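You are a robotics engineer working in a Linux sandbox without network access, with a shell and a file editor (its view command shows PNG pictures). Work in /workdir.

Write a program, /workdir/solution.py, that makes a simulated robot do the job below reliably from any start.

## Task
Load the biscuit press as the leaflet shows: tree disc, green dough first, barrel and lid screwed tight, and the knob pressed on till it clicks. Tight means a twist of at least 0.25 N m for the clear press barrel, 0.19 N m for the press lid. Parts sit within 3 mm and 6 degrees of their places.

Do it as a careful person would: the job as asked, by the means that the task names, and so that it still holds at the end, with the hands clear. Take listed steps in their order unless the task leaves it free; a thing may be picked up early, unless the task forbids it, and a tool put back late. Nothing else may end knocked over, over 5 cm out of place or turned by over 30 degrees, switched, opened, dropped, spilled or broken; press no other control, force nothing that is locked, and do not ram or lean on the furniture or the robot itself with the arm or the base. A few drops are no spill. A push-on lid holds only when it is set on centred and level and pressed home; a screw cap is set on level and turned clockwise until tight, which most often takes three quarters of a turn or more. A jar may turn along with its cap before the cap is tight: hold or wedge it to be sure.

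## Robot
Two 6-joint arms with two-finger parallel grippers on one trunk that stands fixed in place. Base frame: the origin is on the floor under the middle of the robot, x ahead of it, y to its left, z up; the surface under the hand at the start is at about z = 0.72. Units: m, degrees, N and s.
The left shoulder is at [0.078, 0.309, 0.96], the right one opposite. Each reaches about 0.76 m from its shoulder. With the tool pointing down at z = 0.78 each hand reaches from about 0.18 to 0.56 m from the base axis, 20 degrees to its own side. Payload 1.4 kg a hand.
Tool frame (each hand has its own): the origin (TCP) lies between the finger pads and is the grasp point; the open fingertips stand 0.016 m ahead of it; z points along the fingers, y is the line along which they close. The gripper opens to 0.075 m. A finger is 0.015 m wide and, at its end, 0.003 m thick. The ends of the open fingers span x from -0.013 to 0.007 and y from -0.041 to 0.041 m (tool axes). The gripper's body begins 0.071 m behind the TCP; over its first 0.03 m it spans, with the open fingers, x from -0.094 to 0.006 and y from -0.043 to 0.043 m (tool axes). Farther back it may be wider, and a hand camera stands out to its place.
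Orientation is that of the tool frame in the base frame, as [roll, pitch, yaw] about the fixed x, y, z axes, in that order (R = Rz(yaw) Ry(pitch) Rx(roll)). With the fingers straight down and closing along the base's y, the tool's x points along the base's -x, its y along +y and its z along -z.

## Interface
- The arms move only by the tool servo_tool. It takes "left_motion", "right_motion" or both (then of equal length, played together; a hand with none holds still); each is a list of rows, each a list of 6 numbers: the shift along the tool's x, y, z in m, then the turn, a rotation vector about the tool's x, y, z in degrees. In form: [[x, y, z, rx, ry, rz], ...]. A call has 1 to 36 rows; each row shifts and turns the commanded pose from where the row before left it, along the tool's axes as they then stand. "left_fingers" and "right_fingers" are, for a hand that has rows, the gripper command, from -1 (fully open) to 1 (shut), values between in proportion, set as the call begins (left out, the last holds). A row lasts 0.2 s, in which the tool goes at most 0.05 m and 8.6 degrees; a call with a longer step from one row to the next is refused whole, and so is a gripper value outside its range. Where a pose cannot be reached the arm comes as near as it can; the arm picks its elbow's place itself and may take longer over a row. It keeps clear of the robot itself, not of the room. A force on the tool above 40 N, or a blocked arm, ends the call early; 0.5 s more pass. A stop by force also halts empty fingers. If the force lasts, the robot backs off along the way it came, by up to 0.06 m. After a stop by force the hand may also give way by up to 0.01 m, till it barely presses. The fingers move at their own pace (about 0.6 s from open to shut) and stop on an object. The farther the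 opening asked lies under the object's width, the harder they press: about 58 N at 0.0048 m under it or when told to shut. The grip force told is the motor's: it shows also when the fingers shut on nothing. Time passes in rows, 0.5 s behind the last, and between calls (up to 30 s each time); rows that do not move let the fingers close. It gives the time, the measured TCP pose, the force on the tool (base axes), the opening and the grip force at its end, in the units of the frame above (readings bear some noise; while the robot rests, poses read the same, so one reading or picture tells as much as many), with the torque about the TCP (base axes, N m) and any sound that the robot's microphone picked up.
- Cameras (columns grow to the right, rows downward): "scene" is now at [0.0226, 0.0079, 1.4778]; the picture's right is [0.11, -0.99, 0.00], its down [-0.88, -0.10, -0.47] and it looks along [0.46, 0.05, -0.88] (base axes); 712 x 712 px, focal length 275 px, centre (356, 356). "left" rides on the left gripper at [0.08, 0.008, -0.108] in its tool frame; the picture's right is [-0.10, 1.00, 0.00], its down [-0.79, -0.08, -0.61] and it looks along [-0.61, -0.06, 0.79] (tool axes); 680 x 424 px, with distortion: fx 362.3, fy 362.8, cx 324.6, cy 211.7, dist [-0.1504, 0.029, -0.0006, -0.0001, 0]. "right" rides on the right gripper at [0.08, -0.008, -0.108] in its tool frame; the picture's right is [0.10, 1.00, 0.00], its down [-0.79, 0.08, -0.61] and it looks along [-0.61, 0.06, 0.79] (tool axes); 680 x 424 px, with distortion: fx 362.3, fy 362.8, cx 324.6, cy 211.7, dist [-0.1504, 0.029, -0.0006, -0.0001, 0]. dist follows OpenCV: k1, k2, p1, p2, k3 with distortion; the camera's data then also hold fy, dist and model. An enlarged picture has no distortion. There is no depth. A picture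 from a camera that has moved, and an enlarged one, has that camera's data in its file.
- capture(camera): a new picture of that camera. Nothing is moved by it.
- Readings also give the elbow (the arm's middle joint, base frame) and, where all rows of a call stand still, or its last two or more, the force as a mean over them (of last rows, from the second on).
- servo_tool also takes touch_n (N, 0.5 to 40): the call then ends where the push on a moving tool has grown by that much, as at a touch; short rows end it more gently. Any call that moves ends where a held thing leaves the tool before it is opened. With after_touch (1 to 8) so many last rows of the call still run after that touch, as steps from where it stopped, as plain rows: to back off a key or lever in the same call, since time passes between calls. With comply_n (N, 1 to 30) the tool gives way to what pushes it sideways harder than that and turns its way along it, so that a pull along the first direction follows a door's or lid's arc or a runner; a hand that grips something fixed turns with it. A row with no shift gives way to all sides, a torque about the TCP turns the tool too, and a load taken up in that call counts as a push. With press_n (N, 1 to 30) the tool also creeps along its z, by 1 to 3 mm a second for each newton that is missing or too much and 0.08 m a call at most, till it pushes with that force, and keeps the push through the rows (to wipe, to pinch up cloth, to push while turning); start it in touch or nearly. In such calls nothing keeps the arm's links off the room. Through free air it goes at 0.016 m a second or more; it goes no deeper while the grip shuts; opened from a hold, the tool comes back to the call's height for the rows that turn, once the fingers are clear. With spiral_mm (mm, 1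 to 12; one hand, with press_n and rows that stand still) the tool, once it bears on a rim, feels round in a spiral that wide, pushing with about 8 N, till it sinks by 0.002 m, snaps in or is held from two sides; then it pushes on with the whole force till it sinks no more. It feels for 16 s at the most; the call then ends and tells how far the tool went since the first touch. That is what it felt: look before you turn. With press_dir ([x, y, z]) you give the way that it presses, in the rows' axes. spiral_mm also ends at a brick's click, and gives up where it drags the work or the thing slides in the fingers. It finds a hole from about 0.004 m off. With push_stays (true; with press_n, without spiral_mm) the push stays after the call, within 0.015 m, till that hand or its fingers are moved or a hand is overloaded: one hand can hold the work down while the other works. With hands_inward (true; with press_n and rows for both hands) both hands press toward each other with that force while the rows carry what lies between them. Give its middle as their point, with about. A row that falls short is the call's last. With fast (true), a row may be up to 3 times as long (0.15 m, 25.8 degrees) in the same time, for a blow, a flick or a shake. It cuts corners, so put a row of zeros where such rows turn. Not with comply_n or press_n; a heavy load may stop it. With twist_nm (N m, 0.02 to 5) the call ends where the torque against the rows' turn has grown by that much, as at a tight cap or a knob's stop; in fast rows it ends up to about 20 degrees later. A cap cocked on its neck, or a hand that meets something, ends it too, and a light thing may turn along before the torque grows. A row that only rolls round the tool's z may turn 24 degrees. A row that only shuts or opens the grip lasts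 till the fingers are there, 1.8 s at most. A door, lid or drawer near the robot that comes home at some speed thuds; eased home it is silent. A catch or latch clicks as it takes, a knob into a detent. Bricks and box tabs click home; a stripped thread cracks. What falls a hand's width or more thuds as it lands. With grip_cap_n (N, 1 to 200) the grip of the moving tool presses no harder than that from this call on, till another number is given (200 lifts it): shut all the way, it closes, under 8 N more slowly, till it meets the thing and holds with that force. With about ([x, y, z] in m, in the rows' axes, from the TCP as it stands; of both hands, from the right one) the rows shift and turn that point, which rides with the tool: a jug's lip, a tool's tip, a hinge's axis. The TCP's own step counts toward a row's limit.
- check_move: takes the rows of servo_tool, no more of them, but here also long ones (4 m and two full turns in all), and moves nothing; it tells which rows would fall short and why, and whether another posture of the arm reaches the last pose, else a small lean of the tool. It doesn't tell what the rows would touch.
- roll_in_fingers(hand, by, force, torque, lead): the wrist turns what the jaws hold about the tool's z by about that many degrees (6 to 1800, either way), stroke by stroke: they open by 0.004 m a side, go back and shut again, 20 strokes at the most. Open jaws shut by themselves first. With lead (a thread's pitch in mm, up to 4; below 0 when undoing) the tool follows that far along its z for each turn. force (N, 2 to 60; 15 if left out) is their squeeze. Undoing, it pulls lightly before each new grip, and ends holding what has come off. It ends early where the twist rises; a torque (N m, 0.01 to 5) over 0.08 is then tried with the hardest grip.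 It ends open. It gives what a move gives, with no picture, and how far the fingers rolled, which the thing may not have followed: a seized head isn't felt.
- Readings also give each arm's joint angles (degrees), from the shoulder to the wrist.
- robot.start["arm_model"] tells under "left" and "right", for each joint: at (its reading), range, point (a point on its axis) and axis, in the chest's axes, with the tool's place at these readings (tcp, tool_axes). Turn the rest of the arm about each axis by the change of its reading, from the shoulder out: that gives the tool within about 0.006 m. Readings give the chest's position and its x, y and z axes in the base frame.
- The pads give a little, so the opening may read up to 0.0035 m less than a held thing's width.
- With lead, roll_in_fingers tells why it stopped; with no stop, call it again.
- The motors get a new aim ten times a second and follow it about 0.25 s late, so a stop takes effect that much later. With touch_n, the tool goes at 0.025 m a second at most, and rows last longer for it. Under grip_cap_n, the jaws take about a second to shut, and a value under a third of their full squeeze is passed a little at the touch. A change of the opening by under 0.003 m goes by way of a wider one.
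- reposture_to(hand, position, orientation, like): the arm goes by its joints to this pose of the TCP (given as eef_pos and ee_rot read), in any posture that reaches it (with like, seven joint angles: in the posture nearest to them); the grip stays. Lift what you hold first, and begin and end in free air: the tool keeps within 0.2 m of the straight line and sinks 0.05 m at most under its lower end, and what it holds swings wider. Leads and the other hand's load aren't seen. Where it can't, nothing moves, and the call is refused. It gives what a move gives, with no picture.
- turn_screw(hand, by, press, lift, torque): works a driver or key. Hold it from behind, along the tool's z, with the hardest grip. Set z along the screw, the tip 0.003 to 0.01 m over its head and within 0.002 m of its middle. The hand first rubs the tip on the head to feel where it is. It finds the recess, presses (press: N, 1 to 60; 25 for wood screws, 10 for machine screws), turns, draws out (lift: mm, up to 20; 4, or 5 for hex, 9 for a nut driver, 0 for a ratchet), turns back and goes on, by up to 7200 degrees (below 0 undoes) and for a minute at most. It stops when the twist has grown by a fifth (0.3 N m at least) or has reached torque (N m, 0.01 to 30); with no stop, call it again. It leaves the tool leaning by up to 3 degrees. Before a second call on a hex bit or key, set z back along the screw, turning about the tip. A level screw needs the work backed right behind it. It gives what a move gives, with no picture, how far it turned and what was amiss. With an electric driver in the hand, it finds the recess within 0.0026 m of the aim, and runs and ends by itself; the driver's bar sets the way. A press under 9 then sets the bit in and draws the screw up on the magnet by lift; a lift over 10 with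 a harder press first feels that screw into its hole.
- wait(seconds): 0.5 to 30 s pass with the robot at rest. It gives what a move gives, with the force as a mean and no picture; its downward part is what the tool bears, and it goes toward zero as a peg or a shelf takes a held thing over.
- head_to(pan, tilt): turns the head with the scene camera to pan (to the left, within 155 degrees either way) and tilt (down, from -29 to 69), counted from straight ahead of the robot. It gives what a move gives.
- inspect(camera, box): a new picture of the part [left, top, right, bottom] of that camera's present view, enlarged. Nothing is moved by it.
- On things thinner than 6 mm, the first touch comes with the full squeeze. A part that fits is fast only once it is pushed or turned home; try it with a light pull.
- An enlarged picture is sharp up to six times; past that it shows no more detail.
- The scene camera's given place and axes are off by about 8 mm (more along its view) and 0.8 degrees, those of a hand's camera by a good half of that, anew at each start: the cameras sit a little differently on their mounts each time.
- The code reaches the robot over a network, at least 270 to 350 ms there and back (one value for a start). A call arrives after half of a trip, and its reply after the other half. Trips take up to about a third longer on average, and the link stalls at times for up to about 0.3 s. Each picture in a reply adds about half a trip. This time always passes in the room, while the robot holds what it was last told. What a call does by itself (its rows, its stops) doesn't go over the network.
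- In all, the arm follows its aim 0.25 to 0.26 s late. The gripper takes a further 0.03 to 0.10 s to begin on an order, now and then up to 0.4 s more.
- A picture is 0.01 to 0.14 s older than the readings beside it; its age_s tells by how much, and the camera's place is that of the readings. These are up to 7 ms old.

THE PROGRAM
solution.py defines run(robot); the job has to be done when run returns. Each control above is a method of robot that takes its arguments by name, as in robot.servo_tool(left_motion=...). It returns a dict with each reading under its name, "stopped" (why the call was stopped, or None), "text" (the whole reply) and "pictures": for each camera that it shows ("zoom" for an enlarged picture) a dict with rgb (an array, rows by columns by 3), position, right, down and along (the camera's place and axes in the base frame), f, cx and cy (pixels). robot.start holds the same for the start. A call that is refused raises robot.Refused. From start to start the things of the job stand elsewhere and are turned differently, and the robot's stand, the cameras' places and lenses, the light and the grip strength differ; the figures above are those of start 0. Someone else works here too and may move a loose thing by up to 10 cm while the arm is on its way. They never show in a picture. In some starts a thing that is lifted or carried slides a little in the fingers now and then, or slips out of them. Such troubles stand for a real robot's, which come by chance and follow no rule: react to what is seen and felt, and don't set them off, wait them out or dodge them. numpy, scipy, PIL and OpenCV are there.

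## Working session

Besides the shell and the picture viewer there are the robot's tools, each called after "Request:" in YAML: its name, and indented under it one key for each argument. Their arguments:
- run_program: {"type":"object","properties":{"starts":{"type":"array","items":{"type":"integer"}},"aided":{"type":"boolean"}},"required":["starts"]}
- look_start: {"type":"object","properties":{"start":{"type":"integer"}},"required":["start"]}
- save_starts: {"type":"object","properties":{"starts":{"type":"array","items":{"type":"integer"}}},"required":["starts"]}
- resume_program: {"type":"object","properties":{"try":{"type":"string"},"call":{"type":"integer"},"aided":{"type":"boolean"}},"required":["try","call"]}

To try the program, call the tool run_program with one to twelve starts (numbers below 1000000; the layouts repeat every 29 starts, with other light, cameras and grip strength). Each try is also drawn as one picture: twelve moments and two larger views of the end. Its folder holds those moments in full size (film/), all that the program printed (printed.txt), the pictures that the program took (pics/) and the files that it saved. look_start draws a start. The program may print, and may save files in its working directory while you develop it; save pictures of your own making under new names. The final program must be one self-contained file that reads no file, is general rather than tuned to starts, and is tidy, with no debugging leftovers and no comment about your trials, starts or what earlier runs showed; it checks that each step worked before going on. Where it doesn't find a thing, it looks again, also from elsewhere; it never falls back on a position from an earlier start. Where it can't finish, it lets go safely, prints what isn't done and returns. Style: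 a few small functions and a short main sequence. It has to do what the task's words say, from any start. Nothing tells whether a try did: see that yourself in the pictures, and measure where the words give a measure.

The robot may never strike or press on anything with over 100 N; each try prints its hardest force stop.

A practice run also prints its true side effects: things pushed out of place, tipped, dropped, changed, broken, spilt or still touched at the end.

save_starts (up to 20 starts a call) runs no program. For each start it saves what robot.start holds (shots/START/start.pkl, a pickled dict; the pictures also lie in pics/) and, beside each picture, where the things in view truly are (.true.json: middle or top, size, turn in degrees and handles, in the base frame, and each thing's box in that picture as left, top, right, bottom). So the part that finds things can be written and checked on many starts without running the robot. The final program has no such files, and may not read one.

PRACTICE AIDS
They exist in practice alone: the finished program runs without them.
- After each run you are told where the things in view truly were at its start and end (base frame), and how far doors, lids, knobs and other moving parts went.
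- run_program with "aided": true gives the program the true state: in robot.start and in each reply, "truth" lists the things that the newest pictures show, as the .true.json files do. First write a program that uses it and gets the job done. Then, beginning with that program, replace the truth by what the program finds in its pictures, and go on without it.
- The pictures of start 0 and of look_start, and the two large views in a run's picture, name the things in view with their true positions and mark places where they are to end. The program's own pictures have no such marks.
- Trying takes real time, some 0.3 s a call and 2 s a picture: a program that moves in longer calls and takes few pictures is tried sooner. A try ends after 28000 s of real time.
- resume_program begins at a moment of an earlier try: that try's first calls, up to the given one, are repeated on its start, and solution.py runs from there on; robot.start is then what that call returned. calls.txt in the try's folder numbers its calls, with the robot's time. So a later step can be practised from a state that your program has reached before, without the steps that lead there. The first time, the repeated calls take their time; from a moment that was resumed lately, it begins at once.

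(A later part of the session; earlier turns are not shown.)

```bash
cd /workdir && cat src/6_bench.py src/7_job.py
```

```text
# ---------------------------------------------------------------- the table

CELLS = np.mgrid[18:75:8, -64:65:8, :1].reshape(3, -1).T * 0.01 + UP * TABLE
PLAN = (np.mgrid[10:100, -70:71, :1] * 0.01).reshape(3, 90, 141).transpose(1, 2, 0) + UP * TABLE   # a point per cm
# The tilts at which a part that has fallen may come to rest.
TILTS = {DISC: [26], BARREL: [90], GREEN_ROLL: [22, 90], CREAM_ROLL: [22, 90], PLUNGER: [100], LID: [180, 90],
         KNOB: [180, 64]}
# For the pale parts, the weights of: contour fitted, edges on all sides, edges in all, colour inside.
WEIGHTS = {BARREL: (1.6, 0.8, 0, 0), PLUNGER: (0.97, 0.48, 0.48, -1), CREAM_ROLL: (0.55, 1.1, 0, 0)}


def panorama(robot, pan):
    """An enlarged view of the table from the head."""
    robot.head_to(pan=pan, tilt=60)
    lens = robot.start["pictures"]["scene"]
    side, middle, top = int(0.8 * lens["f"]), int(lens["cx"]), int(lens["cy"] - 0.42 * lens["f"])
    left, right = (robot.inspect(camera="scene", box=[x, top, x + side, top + side])["pictures"]["zoom"]
                   for x in (middle - side, middle))
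    exposure = np.median((left["rgb"][:, -4:].mean(1) + 1) / (right["rgb"][:, :4].mean(1) + 1), 0)
    return View({**left, "rgb": np.hstack([left["rgb"], right["rgb"] * exposure])}, camera_pose(left))


def resting(shape, axis=UP, floor=0.0):
    """The part with that axis, resting on a floor with its middle over the origin."""
    r, z = shape.section.T
    drop = ((shape.height / 2 - z) * axis[2] + r * norm(flat(axis))).max()
    return centred(shape, UP * (floor + drop), axis)


def stances(shape):
    """The ways in which a part may rest, in groups, the likeliest first."""
    yield [resting(shape, floor=0.02 if shape in (DISC, STAR, HEART) else 0)]
    for tilt in TILTS.get(shape, []):
        count = int(np.ceil(150 * shape.height * np.sin(np.radians(tilt)) + 6 * (tilt < 170)))
        yield [resting(shape, turn(UP * 360 * k / count) @ turn([0, tilt, 0]) @ UP) for k in range(count)]


def proof(view, body):
    """How surely a body is seen; 1 or more is sure. The press must show its red foot, the plunger no colour."""
    if isinstance(body.shape, Stack):
        red = search(view, body._replace(shape=FOOT), grid([3 * MM, 3 * MM, 0], [MM, MM, 1]), 1.5 * MM).match
        return (red > 0.06) * body.match / (0.43 if len(body.shape.rings) else 0.57)
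    points, normals, kinds = body.contour(view.eye, 1.5 * MM)
    sectors = heading((normals @ view.R).T) // 45
    every, *each = [agreement(view, (points[some], normals[some], kinds[some]), np.zeros((1, 3)), None, 0.5)[0]
                    for some in [slice(None)] + [sectors == k for k in set(sectors)]]
    inside = sample(view.rgb, view.pixels(points - 2 * MM * normals)[None])[0][kinds == OUTLINE] + 1
    signs = body.match, np.mean(each), every, np.mean(1 - inside.min(1) / inside.max(1))
    return np.dot(WEIGHTS.get(body.shape, (0.5, 1, 0, 0)), signs) + 0.03 * (body.axis[2] > 0.98)


def mistaken(view, body):
    """Whether a green part is more like the other one: the disc has a hole in its middle, the roll has none."""
    core = view.pixels(body.middle + grid([3 * MM, 3 * MM, 0], [MM, MM, 1]))
    solid = sample(view.coloured(GREEN), core[None]).mean() > 0.7
    return body.shape is (DISC if solid else GREEN_ROLL)


def spot(view, groups, cells, taken, vain):
    """The part, resting like one of the models in the cells, with its proof as match.

    It is not where other bodies stand, and less likely behind them or where a hand has looked in vain."""
    found = [groups[0][0]]
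    for models in groups:
        for body in scan(view, models, cells):
            axis = body.axis if angle(body.axis, UP) > 12 else UP
            middle = view.toward(body.middle, TABLE + models[0].middle[2])
            place = view.toward(middle, max(middle[2], TABLE + 0.015))
            apart = [norm(flat(place - other.middle)) / (body.shape.radius + other.shape.radius) for other in taken]
            if norm(middle - body.middle) < 0.05 and min(apart, default=1) > 0.8:
                doubts = [other.hides(view.eye, middle[None])[0] for other in taken]
                doubts += [other.shape is body.shape and norm(middle - other.middle) < 0.02 for other in vain]
                doubts += [abs(angle(body.axis, UP) - angle(models[0].axis, UP)) > 15]
                sure = proof(view, body) - 0.2 * any(doubts) - 0.5 * mistaken(view, body)
                found.append(centred(body.shape, middle, axis, sure))
    return best(found)


def likeliest(view, body):
    """The body, or the same part resting there in another way if that is seen more surely."""
    groups = stances(body.shape) if body.shape.colour and body.shape in TILTS and body.match < 0.9 else []
    rivals = [rival for models in groups for rival in scan(view, models, [body.middle - models[0].middle])]
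    return max([body, *rivals], key=lambda rival: proof(view, rival) + rival.match + 0.05 * (rival is body))


def wrong_way(view, barrel):
    """Whether the barrel is the other way round. Only the end that takes the lid is bevelled inside."""
    slant, edges = angle(view.eye - barrel.middle, barrel.axis), []
    near = barrel if slant < 90 else barrel.reversed
    ring = turn(np.arange(360)[:, None] * near.axis) @ swing(UP, near.axis)[:, 0]
    for radius, height in np.array([(20.5, 98), (21.5, 98), (20.5, 97)]) * MM:
        points = near.at(height) + ring * radius
        step = 0.2 * MM * unit(np.cross(np.cross(near.axis, ring), points - view.eye))
        outer, inner = sample(view.rgb, view.pixels(np.array([points + step, points - step])))
        edges.append(np.sqrt(norm(((outer - inner) * view.shows(points)[:, None]).reshape(-1, 15, 3).mean(1))).mean())
    bevel = (edges[1] + edges[2]) / 2 / (edges[0] + 1e-6)
    return bevel < 0.7 if slant < 60 else bevel > 1.2 and slant > 120


class Bench:
    """The robot, where the loose parts are, and which parts are in the press."""

    def __init__(self, robot):
        self.robot, self.hands = robot, [Hand(robot, side) for side in ("left", "right")]
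        self.parts, self.vain = {}, []                # loose parts as the head sees them; those no hand found there
        self.placed = []                              # parts as they were set down on the table
        self.loaded, self.needed = {FOOT: 0.0}, FOOT  # the heights of the parts in the press; the next one
        self.fixed, self.room = ROBOT, None           # other obstacles; how far the table is bare around each point

    def stack(self, *more):
        """The loaded parts, and more as they would sit if just put in."""
        added = {shape: FITS[shape].seat + THREADS.get(shape, 0) for shape in more}
        return Stack(list({**added, **self.loaded}.items()))

    @property
    def press(self):
        return self.parts[FOOT]._replace(shape=self.stack())

    @property
    def holder(self):
        return next((hand for hand in self.hands if hand.held), None)

    def by_reach(self, shape):
        return sorted(self.hands, key=lambda hand: norm(hand.outward(self.parts[shape].base)))

    def bodies(self, *without):
        return [body._replace(shape=self.stack(self.needed)) if shape is FOOT else body
                for shape, body in self.parts.items() if shape not in without]

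    def posts(self, *without):
        return np.concatenate([self.fixed] + [posts_of(body) for body in self.bodies(*without)])

    def park(self, hand):
        """Takes a hand out of the head's view; what it holds stays low and above the table."""
        pose = np.array([0.31, 0.51 * hand.sign, 0.97]), facing(40 * hand.sign, 10)
        if hand.held and not hand.grips(hand.held.shape):
            self.parts[hand.held.shape], hand.held = Body(hand.held.shape, flat(hand.load.middle) + UP * TABLE), None
        if hand.held:
            p = np.array([0.4, 0.38 * hand.sign, TABLE + 0.14 + FITS[hand.held.shape].tips])
            pose = hand.pose_at(raised(hand, (p, swing(hand.outward(hand.pose[0]), hand.outward(p)) @ hand.pose[1]), 0))
        elif hand.read("grasp_force") > 5:
            hand.fingers(hand.width + 0.015)
        if norm(hand.pose[0] - pose[0]) > 0.04:
            travel(hand, pose, self.posts(), None if hand.held else WIDEST)
        if hand.width > WIDEST - 2 * MM:
            hand.calibrate()
        hand.bound = []

    def views(self):
        """Views of the table: from the head, then from each hand."""
        for pan in (0, 30, -30):
            yield panorama(self.robot, pan)
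        for hand in self.hands:
            for x, y, yaw in () if hand.held else ((0.3, 0.2, -10), (0.45, 0.35, -70)):
                pose = np.array([x, y * hand.sign, 0.98]), facing(yaw * hand.sign)
                travel(hand, hand.pose_at(raised(hand, pose, 0)), self.posts())
                eye, R = chain(hand.pose, hand.mount)
                view = View(hand.zoom(np.zeros((1, 3)), 0.2), (eye - hand.drift, R))
                self.park(hand)
                yield view

    def note(self, view, shape):
        """Finds a part in the view: where it was, near there, or anywhere; tells whether it did."""
        groups, tries = list(stances(shape)), []
        if shape is FOOT:
            groups = [[Body(stack, np.zeros(3))] for stack in (self.stack(), self.stack(self.needed))]
        if shape in self.parts:
            old, place = self.parts[shape], flat(self.parts[shape].middle) + UP * TABLE
            model = groups[0] if old.axis[2] > 0.98 else [resting(shape, old.axis)]
            tries = [([model], [place], 1), (groups, place + grid([0.08, 0.08, 0], [0.08, 0.08, 1]), 0.92)]
        taken = [self.press if body.shape is FOOT else body for body in self.parts.values() if body.match]
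        for some, cells, least in tries + [([models], CELLS, 1) for models in groups]:
            body = spot(view, some, cells, taken, self.vain)
            if body.match > (1 if shape is FOOT else least):
                turned = shape is BARREL and body.axis @ self.parts.get(shape, body).axis < -0.5
                self.parts[shape] = body.reversed if turned else body._replace(shape=shape)
                return True
        return False

    def chart(self, view):
        """Maps the room on the table. Red that is no part is on the leaflet, which the hands must keep clear of."""
        uv, known = view.pixels(PLAN), False
        for *point, radius in np.concatenate([balls_of(body) for body in self.bodies()]):
            known |= norm(uv - view.pixels(point)) * view.pitch(point) < 1.3 * radius + 0.01
        bare = known | (sample(view.bare(), uv) > 0.5)
        self.room = cv2.distanceTransform(np.uint8(bare), cv2.DIST_L2, 5) * 0.01
        red = view.coloured(REDDISH) * (view.rgb[..., 0] > 0.6 * np.median(view.rgb))
        red = ~known & (sample(cv2.blur(red, (9, 9)), uv) > 0.3)
        front = PLAN[red & (red.cumsum(0) == 1)]
        self.fixed = np.concatenate([ROBOT, np.c_[front + UP * 0.27, np.full(len(front), 0.02)]])

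    def survey(self, needed):
        """Parks the hands and finds the loose things, looking on till the foot and the needed one are seen."""
        self.needed = needed
        for hand in self.hands:
            self.park(hand)
        self.parts = {shape: body._replace(match=0.0) for shape, body in self.parts.items()}
        gone = list(self.loaded)[1:] + [hand.held.shape for hand in self.hands if hand.held]
        missing, first = [shape for shape in (*FITS, STAR, HEART) if shape not in gone], None
        for view in self.views():
            missing, first = [shape for shape in missing if not self.note(view, shape)], first or view
            if FOOT not in missing and needed not in missing:
                break
        if FOOT in missing:
            raise Trouble("the press foot is not found")
        if needed in missing:
            self.parts.pop(needed, None)
        self.chart(first)

    def merit(self, shape, hand):
        """For each point of the plan, how well a part would stand there: with room around it, and handy to reach."""
        hands = self.hands if shape is FOOT or norm(hand.outward(self.press.base)) > 0.47 else [hand]
        posts, x, y = self.posts(shape), PLAN[..., 0], abs(PLAN[..., 1])
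        room = (norm(PLAN[..., None, :2] - posts[:, :2]) - posts[:, 3]).min(2)
        far = abs(np.array([norm(hand.outward(PLAN)) for hand in hands]) - 0.35)
        apart = np.minimum(room, 0.08) + np.minimum(room, 0.13) / 3
        bare = 9 * np.minimum(self.room, shape.radius + 0.025) + np.minimum(self.room, 0.09) / 3
        effort = np.maximum(far.max(0), 0.04) / 3 + np.maximum(far.min(0), 0.06) * 2 + y / 50 + np.maximum(y, 0.4)
        return apart + bare - effort + 2 * np.minimum(x, 0.33) + 0.4 * np.minimum(x, INLAND + 0.02)

    def free_spots(self, shape, hand):
        """Up to five places, well apart, where a part may be put; the best first, and rather new ones."""
        merit, spots = self.merit(shape, hand), []
        merit -= sum(0.1 * (norm(flat(PLAN - body.middle)) < 0.05) for body in self.placed[:-2] if body.shape is shape)
        least = merit.max() - 0.15
        while len(spots) < 5 and merit.max() > least:
            spots.append(PLAN.reshape(-1, 3)[merit.argmax()])
            merit -= norm(PLAN - spots[-1]) < 0.1
        return spots

    def handy(self):
        """Whether the press stands about as well as it can."""
        merit = self.merit(FOOT, None).ravel()
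        return merit[norm(PLAN - self.press.base).argmin()] > merit.max() - 0.025


# ---------------------------------------------------------------- picking up and setting down

Grip = namedtuple("Grip", "score hand held pose")


def find(view, guess, spread, others=()):
    body = seek(view, guess, spread, others)
    if not body.seen:
        raise Trouble(f"the {body.shape.name} is not seen where it should be")
    return body


def rise(part):
    """How far above its grip the fingers are clear of a part."""
    upright = part.shape.height - FITS[part.shape].tips + 0.018
    return upright if part.axis[2] > 0.8 else part.shape.radius + 0.025


def leans(goal):
    """The angles between tool and part that may suit a goal."""
    if goal.axis[2] < 0.5:
        return [sign * lean for lean in range(45, 176, 10) for sign in (-1, 1)]
    return range(0, LEANS.get(goal.shape, 45) + 1, 5) if goal.base[2] > TABLE + 0.015 else range(-65, 66, 5)


def best_grip(bench, hands, goals):
    """The hand, grip and first viewpoint that suit both the part's place and one of its goals."""
    part, options = bench.parts[goals[0].shape], []
    on_press = norm(flat(goals[0].base - bench.press.base)) < MM
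    posts, around = bench.posts(part.shape), bench.posts(part.shape, FOOT if on_press else None)
    for hand in hands:
        for lean in leans(goals[0]):
            held = gripped(part.shape, lean)
            pick, pose = approach(hand, held, part, rise(part), part.base, posts)
            put = max(delivery(hand, held, goal, around)[0] for goal in goals) if pick > 0 else pick
< truncated lines 272-328 >
...e}")
    part = part.seen_from(hand.pose)
    hand.held = Body(shape, part.base * [1, 0, 1], unit(part.axis * [1, 0, 1]))
    del bench.parts[shape]


def let_go(hand):
    hand.go(hand.pose)
    hand.fingers(WIDEST)
    if hand.grips(hand.held.shape):
        hand.fingers(0)
        raise Trouble("the fingers have no room to open")
    hand.held = None


def stands(bench, hand, part):
    """Upright goals on free spots. A part that stands already needs no choice of them."""
    spots = bench.free_spots(part.shape, hand)
    return [Body(part.shape, place) for place in spots[:1 if part.axis[2] > 0.8 and not hand.held else None]]


def beds(bench, hand, part, tilt=None):
    """Goals on free spots where the part lies so that a hand can turn it on toward upright from there."""
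    tilt, posts = tilt or max(TILTS[part.shape][-1], 90), bench.posts(part.shape)
    axes = [turn(UP * yaw) @ turn([0, tilt, 0]) @ UP for yaw in range(0, 360 if tilt < 180 else 1, 20)]
    goals = [resting(part.shape, axis).carried((place, np.eye(3)))
             for place in bench.free_spots(part.shape, hand) for axis in axes]
    held = gripped(part.shape, tilt - (28 if part.shape is BARREL and tilt < 180 else 44))
    scores = [max(approach(either, held, goal, rise(goal), goal.base, posts)[0] for either in bench.hands)
              for goal in goals]
    return [goal for goal, score in zip(goals, scores) if score >= min(max(scores), 25)]


def headstands(bench, hand, part):
    return beds(bench, hand, part, 180)


def set_down(bench, hand, goals=None):
    """Sets the part that a hand holds down at one of the goals, or else on any free spot."""
    lean = angle(hand.held.axis, -UP) * (hand.held.shape in TILTS)
    goals = goals or (stands if lean < 70 else beds if lean < 150 else headstands)(bench, hand, hand.load)
    goal = max(goals, key=lambda goal: delivery(hand, hand.held, goal, bench.posts())[0])
    _, pose = delivery(hand, hand.held, goal, bench.posts())
    p, R = pose_for(hand.held, hand.own(goal), pose[1])
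    travel(hand, (p + UP * 0.025, R), bench.posts())
    with suppress(Trouble):
        check_load(hand, hand.look([hand.load], 0.01))
    p, R = pose_for(hand.held, hand.own(goal), R)
    hand.nudge((p - UP * 0.005, R), free=False)
    let_go(hand)
    bench.parts[goal.shape] = goal
    bench.placed.append(goal)


def move(bench, shape):
    """Stands the part on a free spot, or else lays it there, or else moves what is in its way. Tells what was moved."""
    part = bench.parts[shape]
    fixed = [shape, DISC, STAR, HEART] + [FOOT] * (BARREL in bench.loaded)
    near = [body for body in bench.parts.values() if body.shape not in fixed and norm(body.middle - part.middle) < 0.2]
    moved = [body.shape for body in bench.placed]
    near.sort(key=lambda body: norm(body.middle - part.middle) - body.shape.height + moved.count(body.shape))
    for body in [part] + near:
        for places in [stands] if body.axis[2] > 0.8 else [stands, beds] if body.axis[2] > -0.5 else [beds, headstands]:
            goals = {hand: places(bench, hand, body) for hand in bench.hands}
            grip = max((best_grip(bench, [hand], goals[hand]) for hand in bench.hands), key=lambda grip: grip.score)
            if grip.score > 0:
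                fetch(bench, grip, goals[grip.hand])
                set_down(bench, grip.hand, goals[grip.hand])
                return body.shape
    raise Trouble(f"there is no room to grip the {shape.name}")


# ---------------------------------------------------------------- at the press

# The rims that each part has to pass, in mm: height on the press, play, depth to which it is led past.
RIMS = {DISC: [], BARREL: [(25.8, 1.3, 4)], GREEN_ROLL: [(114.3, 1.6, 10)], CREAM_ROLL: [(114.3, 1.6, 10)],
        PLUNGER: [(114.3, 0.9, 8)], LID: [(169, 1.6, 6), (155, 1.0, 8), (114.3, 1.0, 4)], KNOB: [(177.6, 1.1, 4)]}
TIGHT = {BARREL: 0.25, LID: 0.19}   # N m
DRAG = 0.12                         # N m that the wrist's friction may add to a twist


def on_axis(press, shape, height):
    """The part with its underside at that height of the press."""
    return Body(shape, press.at(height), press.axis)


def offset(part, press):
    """How far a part's underside is from the press's axis, and how high up the press."""
    height = (part.base - press.base) @ press.axis
    return norm(part.base - press.at(height)), height


def come_to_press(bench, hand, pose):
    """Goes to a pose from which the hand sees the whole press, and returns the press as that hand sees it."""
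    travel(hand, pose, bench.posts())
    press, load = hand.own(bench.press), [hand.load] if hand.held else []
    view = hand.look([press, *load], 0.02 + hand.unsure)
    if hand.held:
        check_load(hand, view)
    foot = seek(view, press._replace(shape=FOOT), 0.035 + hand.unsure, load)
    press = hand.level(find(view, foot._replace(shape=press.shape), 0.02, load), 0.5)
    hand.compare(press, bench.press)
    return press


def sight(hand, press):
    """Measures the held part and the press in one picture; returns the press."""
    view = hand.look([press, hand.load], 0.008)
    check_load(hand, view, [press])
    return find(view, press, 0.02, [hand.load])


def hover(hand, press, R, height, play, bias=0.0):
    """Holds the part at that height and no farther than play from the axis, or from a line that is bias beside it."""
    for _ in range(8):
        p, R = pose_for(hand.held, on_axis(press, hand.held.shape, height), R)
        hand.settle((p + bias, R), (0.8 * play / MM, 0.8 * play / MM, 2.5), 8, hand.held.base)
        press = sight(hand, press)
        if offset(hand.load, press._replace(base=press.base + bias))[0] < play:
            break
    return press


def pass_rim(hand, press, R, rim, play, depth):
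    """Lowers the part past a rim by depth. Whenever it lands on the rim, the next aim is more to the other side."""
    bias = np.zeros(3)
    for _ in range(7):
        press = hover(hand, press, R, rim + 0.004, play, bias)
        p, R = pose_for(hand.held, on_axis(press, hand.held.shape, rim - depth - 0.003), R)
        hand.nudge((p + bias, R), 0.004, free=False)
        press = sight(hand, press)
        if offset(hand.load, press)[1] < rim - depth / 2:
            return press
        bias = 0.7 * bias + 0.8 * MM * unit(flat(press.at(rim) - hand.load.base))
        hand.nudge((hand.pose[0] + UP * 0.008, hand.pose[1]))
        press = sight(hand, press)
    raise Trouble(f"the {hand.held.shape.name} does not go in")


def click(hand):
    """Presses the knob down, harder and harder, till it is heard to snap on."""
    p, R = hand.pose
    for push in (10, 20, 30):
        hand.go((p - UP * 0.008, R), 0.01, push=push)
        if "snap" in hand.reply["text"] or "click" in hand.reply["text"]:
            return
    raise Trouble("the knob does not click")


def put_in(bench, hand):
    """Brings the held part into the press, lets go and checks how it sits."""
    shape = hand.held.shape
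    pose = delivery(hand, hand.held, on_axis(bench.press, shape, FITS[shape].mouth), bench.posts(FOOT))[1]
    press, R = come_to_press(bench, hand, pose), pose[1]
    hand.nudge(pose_for(hand.held, on_axis(press, shape, FITS[shape].mouth + 0.018), R), 0.015)
    press = sight(hand, press)
    for rim in RIMS[shape]:
        press = pass_rim(hand, press, R, *np.array(rim) * MM)
    if shape is DISC:
        tips = (FINGERTIP - hand.held.base) @ hand.held.axis
        press = hover(hand, press, R, FITS[DISC].mouth + 0.005 - tips.min(), MM)
    if shape is PLUNGER:
        hand.nudge(pose_for(hand.held, on_axis(press, shape, FITS[shape].seat + 0.002), R), free=False)
    if shape is KNOB:
        click(hand)
    let_go(hand)
    with suppress(Trouble):
        return check_seat(bench, hand, press, shape)
    return look_down(bench, hand, shape)


def dough_in(view, roll):
    """How clearly the colour of a roll's top shows through the barrel, from 0 to 1."""
    disc = grid([0.016, 0.016, 0], [MM, MM, 1])
    points = roll.at(roll.shape.height) + disc[norm(disc) < 0.016]
    red, green, blue = sample(view.rgb, view.pixels(points)[None])[0][view.shows(points)].sum(0) + 1
    tint = green - (red + blue) / 2 if roll.shape is GREEN_ROLL else min((red - blue) / 1.6, 3 * (red - green))
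    return np.clip(8 * tint / green, 0, 1)


def measure(view, press, shape):
    """A part that has been put into the press. In the barrel, a roll is known by its colour, the plunger by height."""
    part = on_axis(press, shape, FITS[shape].seat + THREADS.get(shape, 0) / 2)
    if shape in ROLLS:
        return part._replace(match=dough_in(view, part))
    if shape is PLUNGER:
        part = search(view, part, np.outer(np.arange(-10, 31) * MM, press.axis), MM, [press])
        return fit(view, part, MM, (MM, 1), [press])
    return seek(view, part, 0.012, [press])


def check_seat(bench, hand, press, shape):
    """Measures how a part sits in the press, and books it in if it sits right; returns the press and the part."""
    press = press._replace(shape=Stack([part for part in bench.loaded.items() if part[0] is not shape]))
    low, high = FITS[shape].seat, FITS[shape].seat + THREADS.get(shape, 0)
    view = hand.look([press, on_axis(press, shape, high)], 0.01)
    press = find(view, press, 0.02, [on_axis(press, shape, low)])
    part = measure(view, press, shape)
    aside, height = offset(part, press)
    if not part.seen or aside > 2.5 * MM or angle(part.axis, press.axis) > 5 or not low - 0.003 < height < high + 0.003:
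        raise Trouble(f"the {shape.name} is not seen in its place")
    bench.loaded[shape] = height
    return press, part


def flatten(hand, press):
    """Pats a disc that may lean in the foot down with the fingertips, drawing them inward; across, then along."""
    start = hand.pose
    for R in (turn(-90 * UP) @ start[1], start[1]):
        for width, height in ((38, 50), (38, 17), (29, 6), (20, -4), (20, 50)):
            hand.fingers(width * MM)
            hand.nudge((press.at(height * MM) - R @ FINGERTIP.mean(0), R), free=False)
    hand.nudge(start)
    hand.fingers(WIDEST)


def look_down(bench, hand, shape):
    """Goes straight above the place of a part and checks it from there; returns the press and the part."""
    R = facing(heading(hand.outward(bench.press.base)) + 90)
    above = max(FITS[shape].seat + 0.07, FITS[shape].mouth)
    pose = pose_for(gripped(shape, 0), on_axis(hand.own(bench.press), shape, above), R)
    press = come_to_press(bench, hand, pose)
    if shape is DISC:
        flatten(hand, press)
    return check_seat(bench, hand, press, shape)


def stroke(hand, push):
    """Grips and, bearing down, turns half a turn clockwise or till the thread ends; returns the twists at its end."""
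    hand.fingers(0)
    (p, R), twists = hand.pose, []
    for degrees in range(0, 181, 30):
        pose = p, turn(-degrees * UP) @ R
        hand.go(pose, 0.015, push=push)
        twists += [twist for twist in hand.read("wrist_torque")[2:] if degrees and twist > 2 * DRAG]
        if len(twists) > 1:
            break
    hand.go(pose, 0.015)
    return twists


def tighten(bench, shape):
    """Screws the part down from above, bearing on it so that the foot stands still till the thread is tight."""
    hand, held, twists = bench.by_reach(FOOT)[0], gripped(shape, 0), []
    (press, part), R = look_down(bench, hand, shape), hand.pose[1]
    for _ in range(9):
        hand.nudge(pose_for(held, on_axis(press, shape, bench.loaded[shape] + 0.002), R), 0.015)
        press, part = check_seat(bench, hand, press, shape)
        if sum(twist > TIGHT[shape] + DRAG for twist in twists) > 1 and bench.loaded[shape] < FITS[shape].seat + MM:
            return True
        hand.settle(pose_for(held, part._replace(axis=press.axis), R), (2, 2, 2), 5)
        start = hand.pose
        twists += stroke(hand, (30 if shape is BARREL else 26) + 2 * min(len(twists), 3))
        press = press._replace(base=np.r_[press.seen_from(start).carried(hand.pose).base[:2], press.base[2]])
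        hand.held = held
        let_go(hand)
        hand.go((hand.pose[0], turn(-90 * UP) @ start[1]))
    raise Trouble(f"the {shape.name} does not get tight")


# ---------------------------------------------------------------- the job

def set_out(bench, shape):
    """Stands the foot where there is room and both hands reach it."""
    if bench.holder:
        moved = bench.holder.held.shape
        set_down(bench, bench.holder)
        return moved is shape
    return bench.handy() or move(bench, shape) is shape


def load(bench, shape):
    """Puts a part into the press, or does what has to come first: frees the hand, makes room, stands the part up."""
    goal, hand = on_axis(bench.press, shape, FITS[shape].mouth), bench.holder
    if hand and (hand.held.shape is not shape or delivery(hand, hand.held, goal, bench.posts(FOOT))[0] < 0
                 or angle(hand.held.axis, -UP) > LEANS.get(shape, 45) + 12):
        return set_down(bench, hand)
    if not hand and shape not in bench.parts:
        return look_down(bench, bench.by_reach(FOOT)[0], shape)
    if not hand:
        grip = best_grip(bench, bench.hands, [goal])
        if grip.score < 0:
            move(bench, shape)
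            return False
        fetch(bench, grip, [goal])
    return put_in(bench, bench.holder)


def dare(bench, action, *arguments):
    """The result of an action; if it goes wrong, says how and gives None."""
    try:
        return action(bench, *arguments)
    except (Trouble, bench.robot.Refused, ValueError, cv2.error) as trouble:
        print(trouble)


def work(bench, step, shape, afresh):
    """Looks at the table and works on a step; to begin afresh, it only sets down what is held."""
    bench.survey(shape)
    return set_down(bench, bench.holder) if afresh and bench.holder else step(bench, shape)


def persist(bench, step, shape):
    """Works on a step till it is done, coming from other sides after a failure; tells whether it got done."""
    for attempt in range(16):
        for hand in bench.hands:
            hand.failed = hand.failed + hand.bound if attempt else []
        if dare(bench, work, step, shape, attempt % 4 == 3):
            return True
    return False


def withdraw(bench):
    """Sets down whatever is still held and takes the hands clear."""
    for hand in bench.hands:
        for _ in range(3):
            if hand.held:
                dare(bench, set_down, hand)
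            dare(bench, Bench.park, hand)


def run(robot):
    bench = Bench(robot)
    steps = [(set_out, FOOT), (load, DISC), (load, BARREL), (tighten, BARREL), (load, GREEN_ROLL), (load, CREAM_ROLL),
             (load, PLUNGER), (load, LID), (tighten, LID), (load, KNOB)]
    while steps and persist(bench, *steps[0]):
        del steps[0]
    withdraw(bench)
    print("not done: " + ", ".join(f"{step.__name__} {shape.name}" for step, shape in steps) if steps else "done")
```

```bash
cd /workdir && sed -n 30,100p src/7_job.py; cat src/3_vision.py
```

```text
    posts, around = bench.posts(part.shape), bench.posts(part.shape, FOOT if on_press else None)
    for hand in hands:
        for lean in leans(goals[0]):
            held = gripped(part.shape, lean)
            pick, pose = approach(hand, held, part, rise(part), part.base, posts)
            put = max(delivery(hand, held, goal, around)[0] for goal in goals) if pick > 0 else pick
            options.append(Grip(min(pick, put) + (pick + put) / 4 - min(abs(lean - 15), 60) / 8, hand, held, pose))
    for grip in sorted(options, key=lambda grip: -grip.score):
        if grip.score < 0 or not grip.hand.meets_robot(pose_for(grip.held, grip.hand.own(part), grip.pose[1])):
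            return grip
    return grip._replace(score=-np.inf)


def check_load(hand, view, others=()):
    """Measures anew how the part sits in the fingers. It may have slid, but it has to be midway between them."""
    held = find(view, hand.load, 0.02, others).seen_from(hand.pose)
    if abs(held.at((PAD - held.base) @ held.axis)[1]) > 2.5 * MM:
        raise Trouble(f"the {held.shape.name} is not seen between the fingers")
    hand.held = held


def come_to_part(bench, grip):
    """Goes to where the hand sees the part, and returns the part as that hand sees it."""
    hand, known = grip.hand, bench.parts[grip.held.shape]
    travel(hand, grip.pose, bench.posts(), opening(known.shape))
    view = hand.look([hand.own(known)], 0.03 + hand.unsure)
    bench.vain.append(known)
    part = find(view, likeliest(view, seek(view, hand.own(known), 0.03 + hand.unsure)), 0.01)
    bench.vain.pop()
    if angle(part.axis, UP) < 10:
        part = hand.level(part, 1.0)
    hand.compare(part, known)
    bench.parts[known.shape] = centred(part.shape, known.middle, part.axis, part.match)
    if angle(part.axis, known.axis) > 30:
        raise Trouble(f"the {part.shape.name} lies another way")
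    return part


def look_closely(bench, hand, part):
    """Measures a part from just above it; returns the part."""
    view = hand.look([part], 0.012)
    part = find(view, part, 0.02)
    if part.shape is BARREL and wrong_way(view, part):
        bench.parts[BARREL] = bench.parts[BARREL].reversed
        raise Trouble("the press barrel is the other way round")
    return part


def fetch(bench, grip, goals):
    """Picks a part up."""
    shape, hand, part = grip.held.shape, grip.hand, come_to_part(bench, grip)
    grip = best_grip(bench, [hand], goals)
    if grip.score < 0:
        raise Trouble(f"there is no room to grip the {shape.name}")
    p, R = pose_for(grip.held, part, grip.pose[1])
    travel(hand, (p + UP * rise(part), R), bench.posts(shape))
    part = look_closely(bench, hand, part)
    p, R = pose_for(grip.held, part, R)
    hand.settle((p + UP * rise(part), R), (6, 6, 20), 2, PAD)
    hand.settle((p, R), (2.5, 2.5, 1.5), 6, PAD)
    hand.fingers(0)
    if not hand.grips(shape):
        raise Trouble(f"the fingers missed the {shape.name}")
    part = part.seen_from(hand.pose)
    hand.held = Body(shape, part.base * [1, 0, 1], unit(part.axis * [1, 0, 1]))
    del bench.parts[shape]


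def let_go(hand):
    hand.go(hand.pose)
    hand.fingers(WIDEST)
# ---------------------------------------------------------------- seeing

# The planes that bound a finger, as normal and distance (mm) in the tool frame, y counted from its pad.
FINGER_FACES = np.array([(1, 0, 0, 7.7), (0, 0, 1, 16.7), (-1, 0, 0.79, 19.5), (0, -1, 0, 0.5), (0, 1, 0.2, 6.6)])


def balanced(rgb):
    """The picture without the colour cast that its greyest pixels show."""
    some = rgb[::7, ::7].reshape(-1, 3) + 1.0
    some = some[(some.min(1) > 0.7 * some.max(1)) & (some.min(1) > 60) & (some.max(1) < 250)]
    cast = np.median(some / some.mean(1, keepdims=True), 0) if len(some) > 200 else 1
    return np.float32(rgb / cast)


class View:
    """An enlarged picture and the pose of its camera. `jaws` gives the tool's pose and opening, if it is in view."""

    def __init__(self, picture, pose, jaws=None):
        self.rgb = balanced(picture["rgb"])
        self.f, self.centre = picture["f"], np.array([picture["cx"], picture["cy"]]) - 0.5
        self.eye, self.R = pose
        self.size = np.array(self.rgb.shape[1::-1])
        self.jaws, self.maps = jaws, {}

    def pixels(self, points):
        v = (points - self.eye) @ self.R
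        return v[..., :2] / np.maximum(v[..., 2:], MM) * self.f + self.centre

    def pitch(self, point):
        """The length that one pixel covers at a point."""
        return max((point - self.eye) @ self.R[:, 2], 0.05) / self.f

    def toward(self, point, height):
        """The point at that height which is seen in the same direction."""
        return self.eye + (point - self.eye) * (height - self.eye[2]) / (point[2] - self.eye[2])

    def behind_fingers(self, points):
        (p, R, width), hidden = self.jaws, False
        limits = FINGER_FACES[:, 3] * MM + FINGER_FACES[:, 1] * width / 2
        for faces in (FINGER_FACES[:, :3] @ R.T, FINGER_FACES[:, :3] * [1, -1, 1] @ R.T):
            rate = (points - self.eye) @ faces.T
            t = (limits - faces @ (self.eye - p)) / (rate + 1e-12)
            hidden |= np.where(rate < 0, t, 0).max(1) < np.minimum(np.where(rate >= 0, t, 1).min(1), 1)
        return hidden

    def shows(self, points, others=()):
        """Which points are in the picture, hidden neither by the fingers nor by the other bodies."""
        uv = self.pixels(points)
        seen = ((uv > 4) & (uv < self.size - 5)).all(-1)
        if self.jaws:
            seen &= ~self.behind_fingers(points)
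        for other in others:
            seen &= ~other.hides(self.eye, points)
        return seen

    def coloured(self, colour):
        """Per pixel, whether it has that colour."""
        if colour not in self.maps:
            hue, spread, least, most = colour
            h, s, v = cv2.split(cv2.cvtColor(cv2.GaussianBlur(self.rgb, (0, 0), 0.8), cv2.COLOR_RGB2HSV))
            off = abs((h - hue + 180) % 360 - 180)
            self.maps[colour] = np.float32((off < spread) & (s > least) & (s <= most) & (v > 25))
        return self.maps[colour]

    def grain(self, colour, blur):
        """Per pixel, the direction of edges as (cos, sin) of the doubled angle, fading where there are none."""
        if (colour, blur) not in self.maps:
            image = self.coloured(colour) if colour else np.log(self.rgb[..., 1] + 30)
            image = cv2.GaussianBlur(image, (0, 0), 0.7)
            gx, gy = cv2.Sobel(image, -1, 1, 0), cv2.Sobel(image, -1, 0, 1)
            tensor = cv2.GaussianBlur(np.dstack([gx * gx - gy * gy, 2 * gx * gy, gx * gx + gy * gy]), (0, 0), 0.7)
            floor = 2.0 if colour else 3 * np.median(tensor[..., 2]) + 1e-3
            self.maps[colour, blur] = cv2.GaussianBlur(tensor[..., :2] / (tensor[..., 2:] + floor), (0, 0), blur)
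        return self.maps[colour, blur]

    def busy(self, colour):
        """Per pixel, whether that colour or, with none, a good many edges are close by."""
        if colour:
            return cv2.dilate(self.coloured(colour), np.ones((41, 41)))
        return np.float32(cv2.blur(norm(self.grain(None, 1.0)), (41, 41)) > 0.15)

    def bare(self):
        """Per pixel, whether it is on the bare table top: the largest patch that is light, grey and even."""
        rgb = cv2.GaussianBlur(self.rgb, (0, 0), 1.2) + 10
        even = norm(cv2.morphologyEx(np.log(rgb), cv2.MORPH_GRADIENT, np.ones((4, 4)))) < 0.2
        grey = np.uint8(even & (rgb.min(2) > 0.72 * rgb.max(2)) & (rgb.mean(2) > 0.58 * np.median(rgb)))
        patches = cv2.connectedComponents(cv2.erode(grey, np.ones((9, 9))))[1]
        return np.float32(patches == 1 + np.bincount(patches.ravel(), minlength=2)[1:].argmax())


def sample(image, uv):
    return cv2.remap(image, uv.astype(np.float32), None, cv2.INTER_LINEAR)


def agreement(view, contour, shifts, colour, blur):
    """How well a contour runs along the picture's edges after each of the shifts, from -1 to 1."""
    points, normals, kinds = contour
    n = unit(view.pixels(points + normals * 1e-4) - view.pixels(points))
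    doubled, scores = np.c_[n[:, 0] ** 2 - n[:, 1] ** 2, 2 * n[:, 0] * n[:, 1]], []
    for some in np.array_split(shifts, len(shifts) // 2000 + 1):
        uv = view.pixels(points + some[:, None])
        score = np.einsum("ijk,jk->i", sample(view.grain(colour, blur), uv), doubled) / len(points)
        scores.append(score * sample(view.coloured(colour), uv - n * (2 + 2 * blur)).mean(1) if colour else score)
    return np.concatenate(scores)


def search(view, guess, shifts, step, others=()):
    """The guess, moved by the best of the shifts."""
    points, normals, kinds = guess.contour(view.eye, 4 * MM if guess.shape is BARREL else 2 * MM)
    keep = view.shows(points, others) & ((kinds == OUTLINE) | (guess.shape.colour is None))
    if keep.sum() < 15:
        return guess._replace(match=0.0)
    blur = max(0.5, round(step / view.pitch(guess.middle)) / 2)
    scores = agreement(view, (points[keep], normals[keep], kinds[keep]), shifts, guess.shape.colour, blur)
    return guess._replace(base=guess.base + shifts[scores.argmax()], match=scores.max())


def edge_offsets(view, uv, n, rings, reach):
    """Along each normal: how many pixels off the clearest edge (or dark line) lies, and how clear it is."""
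    steps = np.arange(-np.ceil(reach) - 3, np.ceil(reach) + 3.1, 0.5)
    across = uv[:, None] + steps[:, None] * n[:, None]
    strip = np.mean([sample(view.rgb, across + k * n[:, None, ::-1] * [1, -1]) for k in (-1.5, -0.5, 0.5, 1.5)], 0)
    grey = strip[..., 1] + strip[..., 2]
    line = np.minimum(grey[:, :-10], grey[:, 10:]) / 2 + (grey[:, :-10] + grey[:, 10:]) / 4 - grey[:, 5:-5]
    clear = np.where(rings[:, None], line, norm(strip[:, 7:-3] - strip[:, 3:-7]))
    before, peak, after, steps = clear[:, :-2], clear[:, 1:-1], clear[:, 2:], steps[6:-6]
    peaks = np.maximum(peak, 0) * ((peak >= before) & (peak >= after))
    best = np.arange(len(uv)), np.argmax(np.sqrt(peaks) * np.exp(-0.5 * (steps / reach) ** 2), 1)
    fine = (before - after)[best] / np.minimum((before + after - 2 * peak)[best], -1e-6)
    return steps[best[1]] + 0.25 * np.clip(fine, -1, 1), peaks[best]


def snap(view, contour, pivot, reach, play, tilted):
    """The small shift and turn about pivot that lay a contour on the picture's edges, and the share that fits.

    play gives how far the result may stray (m, degrees); tilted is the turn already used up."""
    points, normals, kinds = contour
    uv = view.pixels(points)
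    n = (view.pixels(points + normals * 1e-4) - uv) / 1e-4
    offsets, clear = edge_offsets(view, uv, unit(n), kinds == RING, reach)
    J = np.c_[normals, np.radians(np.cross(points - pivot, normals))] * norm(n)[:, None]
    prior, x = np.repeat(2 / np.array(play), 3) ** 2, np.zeros(6)
    for scale in np.geomspace(reach, max(reach / 5, 0.4), 8):
        w = clear ** 2 / (clear ** 2 + 50) / (1 + ((offsets - J @ x) / scale) ** 2) ** 2
        x = np.linalg.solve((J.T * w) @ J + np.diag(prior), (J.T * w) @ offsets - prior * np.r_[0, 0, 0, tilted])
    return x[:3], x[3:], np.mean((abs(offsets - J @ x) < np.maximum(0.7, 0.2 * MM * norm(n))) & (clear > 4))


def fit(view, guess, slack=2 * MM, play=(0.02, 10), others=()):
    """The body near the guess whose contour lies on the picture's edges."""
    body, pitch = guess, view.pitch(guess.middle)
    for reach in np.geomspace(max(slack / pitch, 3), 2, 6):
        contour = body.contour(view.eye, max(3 * pitch, MM))
        keep = view.shows(contour[0], others)
        if keep.sum() < 15:
            return guess._replace(match=0.0)
        tilted = turn_of(swing(guess.axis, body.axis))
        shift, twist, match = snap(view, [c[keep] for c in contour], body.middle, reach, play, tilted)
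        body = centred(body.shape, body.middle + shift, turn(twist) @ body.axis, match)
    return body


def refine(view, guess, slack, play, others=()):
    """Like fit, but not misled by printed rings, which also fit one ring higher or lower."""
    found = [fit(view, guess, slack, play, others)]
    if len(guess.shape.rings):
        found += [fit(view, found[0]._replace(base=found[0].at(k * 10 * MM)), MM, play, others) for k in (-1, 1)]
    return best(found)


def best(bodies):
    return max(bodies, key=lambda body: body.match)


def locate(view, guess, spread, depth, others=()):
    """Finds a part up to `spread` beside the guess and up to `depth` before or behind it."""
    step = max(spread / 20, 0.6 * MM)
    shifts = grid([spread, spread, depth], [step, step, 4 * MM]) @ swing(UP, guess.middle - view.eye).T
    return refine(view, search(view, guess, shifts, step, others), 1.5 * MM + step, (0.02, 10), others)


def seek(view, guess, spread, others=()):
    """Finds a part close to the guess or, as long as it fits only so-so, up to `spread` and some degrees off it."""
    found = locate(view, guess, 0.008, 0.004, others)
    for tilt in sorted(grid([7, 7, 0], [7, 7, 1]) @ swing(UP, guess.axis).T, key=norm):
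        for middle, share, far in ((guess.middle, 1, spread), (found.middle, 0.5, 0.004)):
            if found.match < (0.6 if len(guess.shape.rings) else 0.78):
                tilted = centred(guess.shape, middle, turn(share * tilt) @ guess.axis)
                found = best([found, locate(view, tilted, far, max(far / 2.5, 0.004), others)])
    return found


def swivel(view, guess, span):
    """The guess, turned about the vertical within so many degrees and shifted a little, where it fits best."""
    axes = turn(np.linspace(-0.6, 0.6, 9)[:, None] * span * UP) @ guess.axis
    shifts = grid([0.009, 0.009, 0], [MM, MM, 1])
    return best(search(view, centred(guess.shape, guess.middle, axis), shifts, MM) for axis in axes)


def scan(view, models, cells):
    """Shifts the models all over the cells, each 8 cm square; returns the bodies that fit best."""
    shape, shifts = models[0].shape, grid([0.04, 0.04, 0], [2 * MM, 2 * MM, 1])
    busy, rough = view.busy(shape.colour), []
    for guess in [model._replace(base=model.base + cell) for model in models for cell in cells]:
        some = shifts[sample(busy, view.pixels(guess.middle + shifts)[None])[0] > 0.5]
        rough += [search(view, guess, some, 1.5 * MM)] if len(some) else []
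    rough = sorted(rough, key=lambda body: -body.match)[:4 if shape.colour else 12]
    if len(models) > 1:
        rough = [swivel(view, body, 360 / len(models)) for body in rough]
    play = 0.015, 25 if shape in ROLLS or len(models) > 1 else 3
    found = [refine(view, body, 2 * MM, play) for body in rough if body.match > min(0.2, 250 * view.pitch(body.base))]
    for body in sorted(found, key=lambda body: -body.match)[:2 if len(shape.rings) else 0]:
        along = unit(view.toward(body.middle, body.base[2]) - body.base if len(models) < 2 else np.cross(body.axis, UP))
        found += [refine(view, body._replace(base=body.base + along * k * MM), 2 * MM, play)
                  for k in (-18, -12, -6, 6, 12, 18)]
    return found
```

```bash
cd /workdir && cat src/2_shapes.py; cat lg2.sh dev/fake.py dev/sv.py dev/raw.py; ls runs | tail -15
```

```text
# ---------------------------------------------------------------- the parts

OUTLINE, CREASE, RING = range(3)   # kinds of contour
# A colour is a hue, how far that may be off, and the least and greatest saturation.
RED, GREEN, CREAM = (0, 16, 0.42, 1), (120, 45, 0.22, 1), (41, 13, 0.2, 0.68)
YELLOW, PINK, REDDISH = (46, 14, 0.55, 1), (338, 22, 0.2, 0.62), (2, 11, 0.28, 1)


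class Shape:
    """A solid of revolution: its half section as (radius, height) in mm, its sharp corners and printed rings."""

    def __init__(self, name, colour, section, creases=(), rings=()):
        self.name, self.colour, self.creases = name, colour, creases
        self.section, self.rings = np.array(section) * MM, np.array(rings) * MM
        self.radius, self.height = self.section.max(0)

    def radius_at(self, height):
        """The greatest radius from that height up."""
        return self.section[self.section[:, 1] >= min(height, self.height - 3 * MM), 0].max()

    def hit(self, eye, points):
        """For each point, the least t at which eye + t (point - eye) meets the surface."""
        (r0, z0), (r1, z1) = self.section.T, np.roll(self.section, -1, 0).T
        d = (points - eye)[..., None]
        across, toward, off = d[:, 0] ** 2 + d[:, 1] ** 2, d[:, 0] * eye[0] + d[:, 1] * eye[1], eye[:2] @ eye[:2]
        with np.errstate(all="ignore"):
            t = (z0 - eye[2]) / d[:, 2]
            r = np.sqrt(across * t * t + 2 * toward * t + off)
            first = np.where((z0 == z1) & ((r - r0) * (r - r1) <= 0) & (t > 0), t, np.inf)
            slope = (r1 - r0) / (z1 - z0)
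            r_eye, r_step = r0 + slope * (eye[2] - z0), slope * d[:, 2]
            a, b, c = across - r_step ** 2, toward - r_eye * r_step, off - r_eye ** 2
            for sign in (-1, 1):
                t = (sign * np.sqrt(b * b - a * c) - b) / a
                z = eye[2] + t * d[:, 2]
                first = np.where(((z - z0) * (z - z1) <= 0) & (t > 0) & (r0 + r1 > 0), np.minimum(first, t), first)
        return first.min(1)

    def lines(self, eye, spacing):
        """Rows of (radius, height, bearing, radial and upward run, corner number): all that may be a contour."""
        near, rows = np.arctan2(eye[1], eye[0]), []
        for i, (r, z) in enumerate([*self.section, *[(self.radius + 0.07 * MM, z) for z in self.rings]]):
            n = int(2 * np.pi * r / spacing)
            rows += [(r, z, near + 2 * np.pi * (k + 0.5) / n, 0, 0, i) for k in range(n)]
        for (r, z), (dr, dz) in zip(self.section, np.roll(self.section, -1, 0) - self.section):
            graze = (r + dr / dz * (eye[2] - z)) / norm(eye[:2]) if dz and r + dr / 2 else 1
            n = round(np.hypot(dr, dz) / spacing) if abs(graze) < 1 else 0
            rows += [(r + dr * (k + 0.5) / n, z + dz * (k + 0.5) / n, near + side * np.arccos(graze), dr, dz, -1)
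                     for side in (-1, 1) for k in range(n)]
        return np.array(rows)

    def contour(self, eye, spacing):
        """The contour seen from eye, in the part's frame: points, outward normals and kinds."""
        r, z, bearing, dr, dz, corner = self.lines(eye, spacing).T
        c, s = np.cos(bearing), np.sin(bearing)
        points = np.c_[r * c, r * s, z]
        along = np.where((corner >= 0)[:, None], np.c_[-s, c, dz], np.c_[dr * c, dr * s, dz])
        normals, distance = unit(np.cross(along, points - eye)), norm(points - eye)
        ahead, behind = self.hit(eye, points + normals * 3e-5), self.hit(eye, points - normals * 3e-5)
        normals[behind > ahead] *= -1
        front, back = (np.minimum(ahead, behind) - 1) * distance, (np.maximum(ahead, behind) - 1) * distance
        crease = np.isin(corner, self.creases) & (back > -0.2 * MM)
        kinds = np.where(corner >= len(self.section), RING, np.where(np.isinf(back), OUTLINE, CREASE))
        keep = (kinds == RING) | (abs(front) < 2 * MM) & (crease | (back > 4 * MM))
        return points[keep], normals[keep], kinds[keep]

    def hides(self, eye, points):
        """Which points lie behind the part. The one with printed rings is clear."""
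        return (self.hit(eye, points) < 0.997) & (len(self.rings) == 0)


class Stack:
    """Parts on one axis, given as (shape, height of its underside), seen as one."""

    def __init__(self, parts):
        self.rings = np.concatenate([shape.rings + z for shape, z in parts])
        self.name, self.colour, self.parts = "press", None if len(self.rings) else RED, parts
        self.radius, self.height = np.max([(shape.radius, z + shape.height) for shape, z in parts], 0)

    def radius_at(self, height):
        return max(shape.radius_at(height - z) for shape, z in self.parts if height < z + shape.height + MM)

    def contour(self, eye, spacing):
        pieces = [(z, *shape.contour(eye - z * UP, spacing)) for shape, z in self.parts if shape in (FOOT, BARREL, LID)]
        points, normals, kinds = (np.concatenate(c) for c in zip(*[(p + z * UP, n, k) for z, p, n, k in pieces]))
        nearer = points + unit(eye - points) * 2 * MM
        keep = ~np.any([shape.hides(eye - z * UP, nearer - z * UP) for shape, z in self.parts], 0)
        return points[keep], normals[keep], kinds[keep]

    def hides(self, eye, points):
        return np.any([shape.hit(eye - z * UP, points - z * UP) < 0.997 for shape, z in self.parts], 0)


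DISC_SECTION = [(0, 0), (23.5, 0), (23.5, 2.5), (0, 2.5)]
ROLL_SECTION = [(0, 0), (17.3, 0), (18.4, 1.1), (18.75, 17), (18.5, 31.8), (17.8, 33.1), (16.5, 33.8), (0, 33.8)]
FOOT = Shape("press foot", RED, [(33, 0), (35.8, 0), (35.9, 3), (28.45, 12), (28.45, 25.8), (25.5, 25.8),
                                 (24.5, 24.8), (24.5, 14), (19, 14), (19, 8), (26, 8)], creases=(4, 5))
DISC, STAR, HEART = (Shape(name + " disc", colour, DISC_SECTION)
                     for name, colour in (("tree", GREEN), ("star", YELLOW), ("heart", PINK)))
BARREL = Shape("press barrel", None, [(20.5, 0.8), (23.3, 0), (23.8, 1), (23.8, 97), (23.3, 97.8), (20.5, 97)],
               creases=(5,), rings=range(19, 80, 10))
ROLLS = GREEN_ROLL, CREAM_ROLL = [Shape(name + " dough roll", colour, ROLL_SECTION)
                                  for name, colour in (("green", GREEN), ("cream", CREAM))]
PLUNGER = Shape("press plunger", None, [(0, 0), (19.9, 0), (19.9, 10), (19, 11), (6, 11), (6, 79.2), (3.9, 80),
                                        (3.8, 92), (2, 93.6), (0, 93.6)], creases=(2,))
LID = Shape("press lid", RED, [(25, 0), (28, 0), (28, 14.2), (25.7, 16.9), (6.4, 16.9), (6.4, 10.8), (7.8, 9.4),
                               (25, 9.4)], creases=(4, 6))
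KNOB = Shape("plunger knob", RED, [(4.3, 0), (13, 0), (14.3, 11), (19, 13.5), (19, 21), (13.7, 25.2), (0, 25.5),
                                   (0, 12), (4.3, 12)], creases=(1, 4))


class Body(namedtuple("Body", "shape base axis match", defaults=(UP, 0.0))):
    """A part at a place: the middle of its underside, its axis, and the share of its contour that was seen."""

    def at(self, height):
        return self.base + self.axis * height

    @property
    def middle(self):
        return self.at(self.shape.height / 2)

    @property
    def seen(self):
        return self.match > (0.33 if len(self.shape.rings) else 0.47)

    @property
    def reversed(self):
        return self._replace(base=self.at(self.shape.height), axis=-self.axis)

    def carried(self, pose):
        return self._replace(base=pose[0] + pose[1] @ self.base, axis=pose[1] @ self.axis)

    def seen_from(self, pose):
        return self._replace(base=(self.base - pose[0]) @ pose[1], axis=self.axis @ pose[1])

    def contour(self, eye, spacing):
        R = swing(UP, self.axis)
        points, normals, kinds = self.shape.contour((eye - self.base) @ R, spacing)
        return points @ R.T + self.base, normals @ R.T, kinds

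    def hides(self, eye, points):
        R = swing(UP, self.axis)
        return self.shape.hides((eye - self.base) @ R, (points - self.base) @ R)


def centred(shape, middle, axis, match=0.0):
    return Body(shape, middle - axis * shape.height / 2, axis, match)


# lg2.sh RUN from to : log lines between call numbers
awk -v a=$2 -v b=$3 '{ if (match($0,/^#[0-9]+/)) n=substr($0,2,RLENGTH-1)+0; if (n>=a && n<=b) print }' runs/$1/log.txt | sed "s/ T\[[^]]*\]//; s/{'[a-z_]*': \(-\?[0-9.]\{3\}\)[0-9]*}/f\1/; s/^ *//; s/ dough roll//; s/ t[0-9]*\.[0-9] / /" | cut -c1-${4:-170}
exec(open('/workdir/dev/t4.py').read().split("if __name__")[0])
Hand.meets_robot=lambda s,p:False
def fake(run,n,loaded=(),needed=FOOT):
    v,r=loadview(f'/workdir/runs/{run}/v{n:03}.pkl'); b=Bench(FR(0))
    for x in r['rec']: body=unpk(x['found']); b.parts[body.shape]=body
    for s in loaded: b.loaded[s]=FITS[s].seat
    b.needed=needed; b.chart(v)
    for h in b.hands: h.unsure=0
    return b,v
# sv.py RUNDIR n n n ... : montage of saved views with found bodies
exec(open('/workdir/dev/lib.py').read())
d=glob.glob('/workdir/runs/'+sys.argv[1])[0]; ims=[]
for n in sys.argv[2:]:
    if not n.isdigit(): d=glob.glob('/workdir/runs/'+n)[0]; continue
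    v,r=loadview(f'{d}/v{int(n):03}.pkl'); last={}
    for x in r['rec']: last[str(x['found'][0])]=unpk(x['found'])
    im=draw(v,list(last.values())); im=cv2.resize(im,(680,424)) if im.shape[:2]!=(424,680) else im
    cv2.putText(im,n,(5,20),0,.7,(0,0,255),2); ims.append(im)
if len(ims)%2 and len(ims)>1: ims.append(ims[0]*0)
cv2.imwrite('/workdir/tmp/m.png',np.vstack([np.hstack(ims[i:i+2]) for i in range(0,len(ims),2)]))
# raw.py RUNDIR n n ... : montage of saved views, no overlay
exec(open('/workdir/dev/lib.py').read())
d=glob.glob('/workdir/runs/'+sys.argv[1])[0]; ims=[]
for n in sys.argv[2:]:
    if not n.isdigit(): d=glob.glob('/workdir/runs/'+n)[0]; continue
    v,r=loadview(f'{d}/v{int(n):03}.pkl')
    im=draw(v,[]); im=cv2.resize(im,(680,424)) if im.shape[:2]!=(424,680) else im
    cv2.putText(im,n,(5,20),0,.7,(0,0,255),2); ims.append(im)
if len(ims)%2 and len(ims)>1: ims.append(ims[0]*0)
cv2.imwrite('/workdir/tmp/m.png',np.vstack([np.hstack(ims[i:i+2]) for i in range(0,len(ims),2)]))
056_start159
056_start160
056_start162
057_start149
057_start152
057_start154
057_start157
057_start158
057_start161
057_start163
057_start180
057_start182
057_start184
057_start185
057_start189
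```

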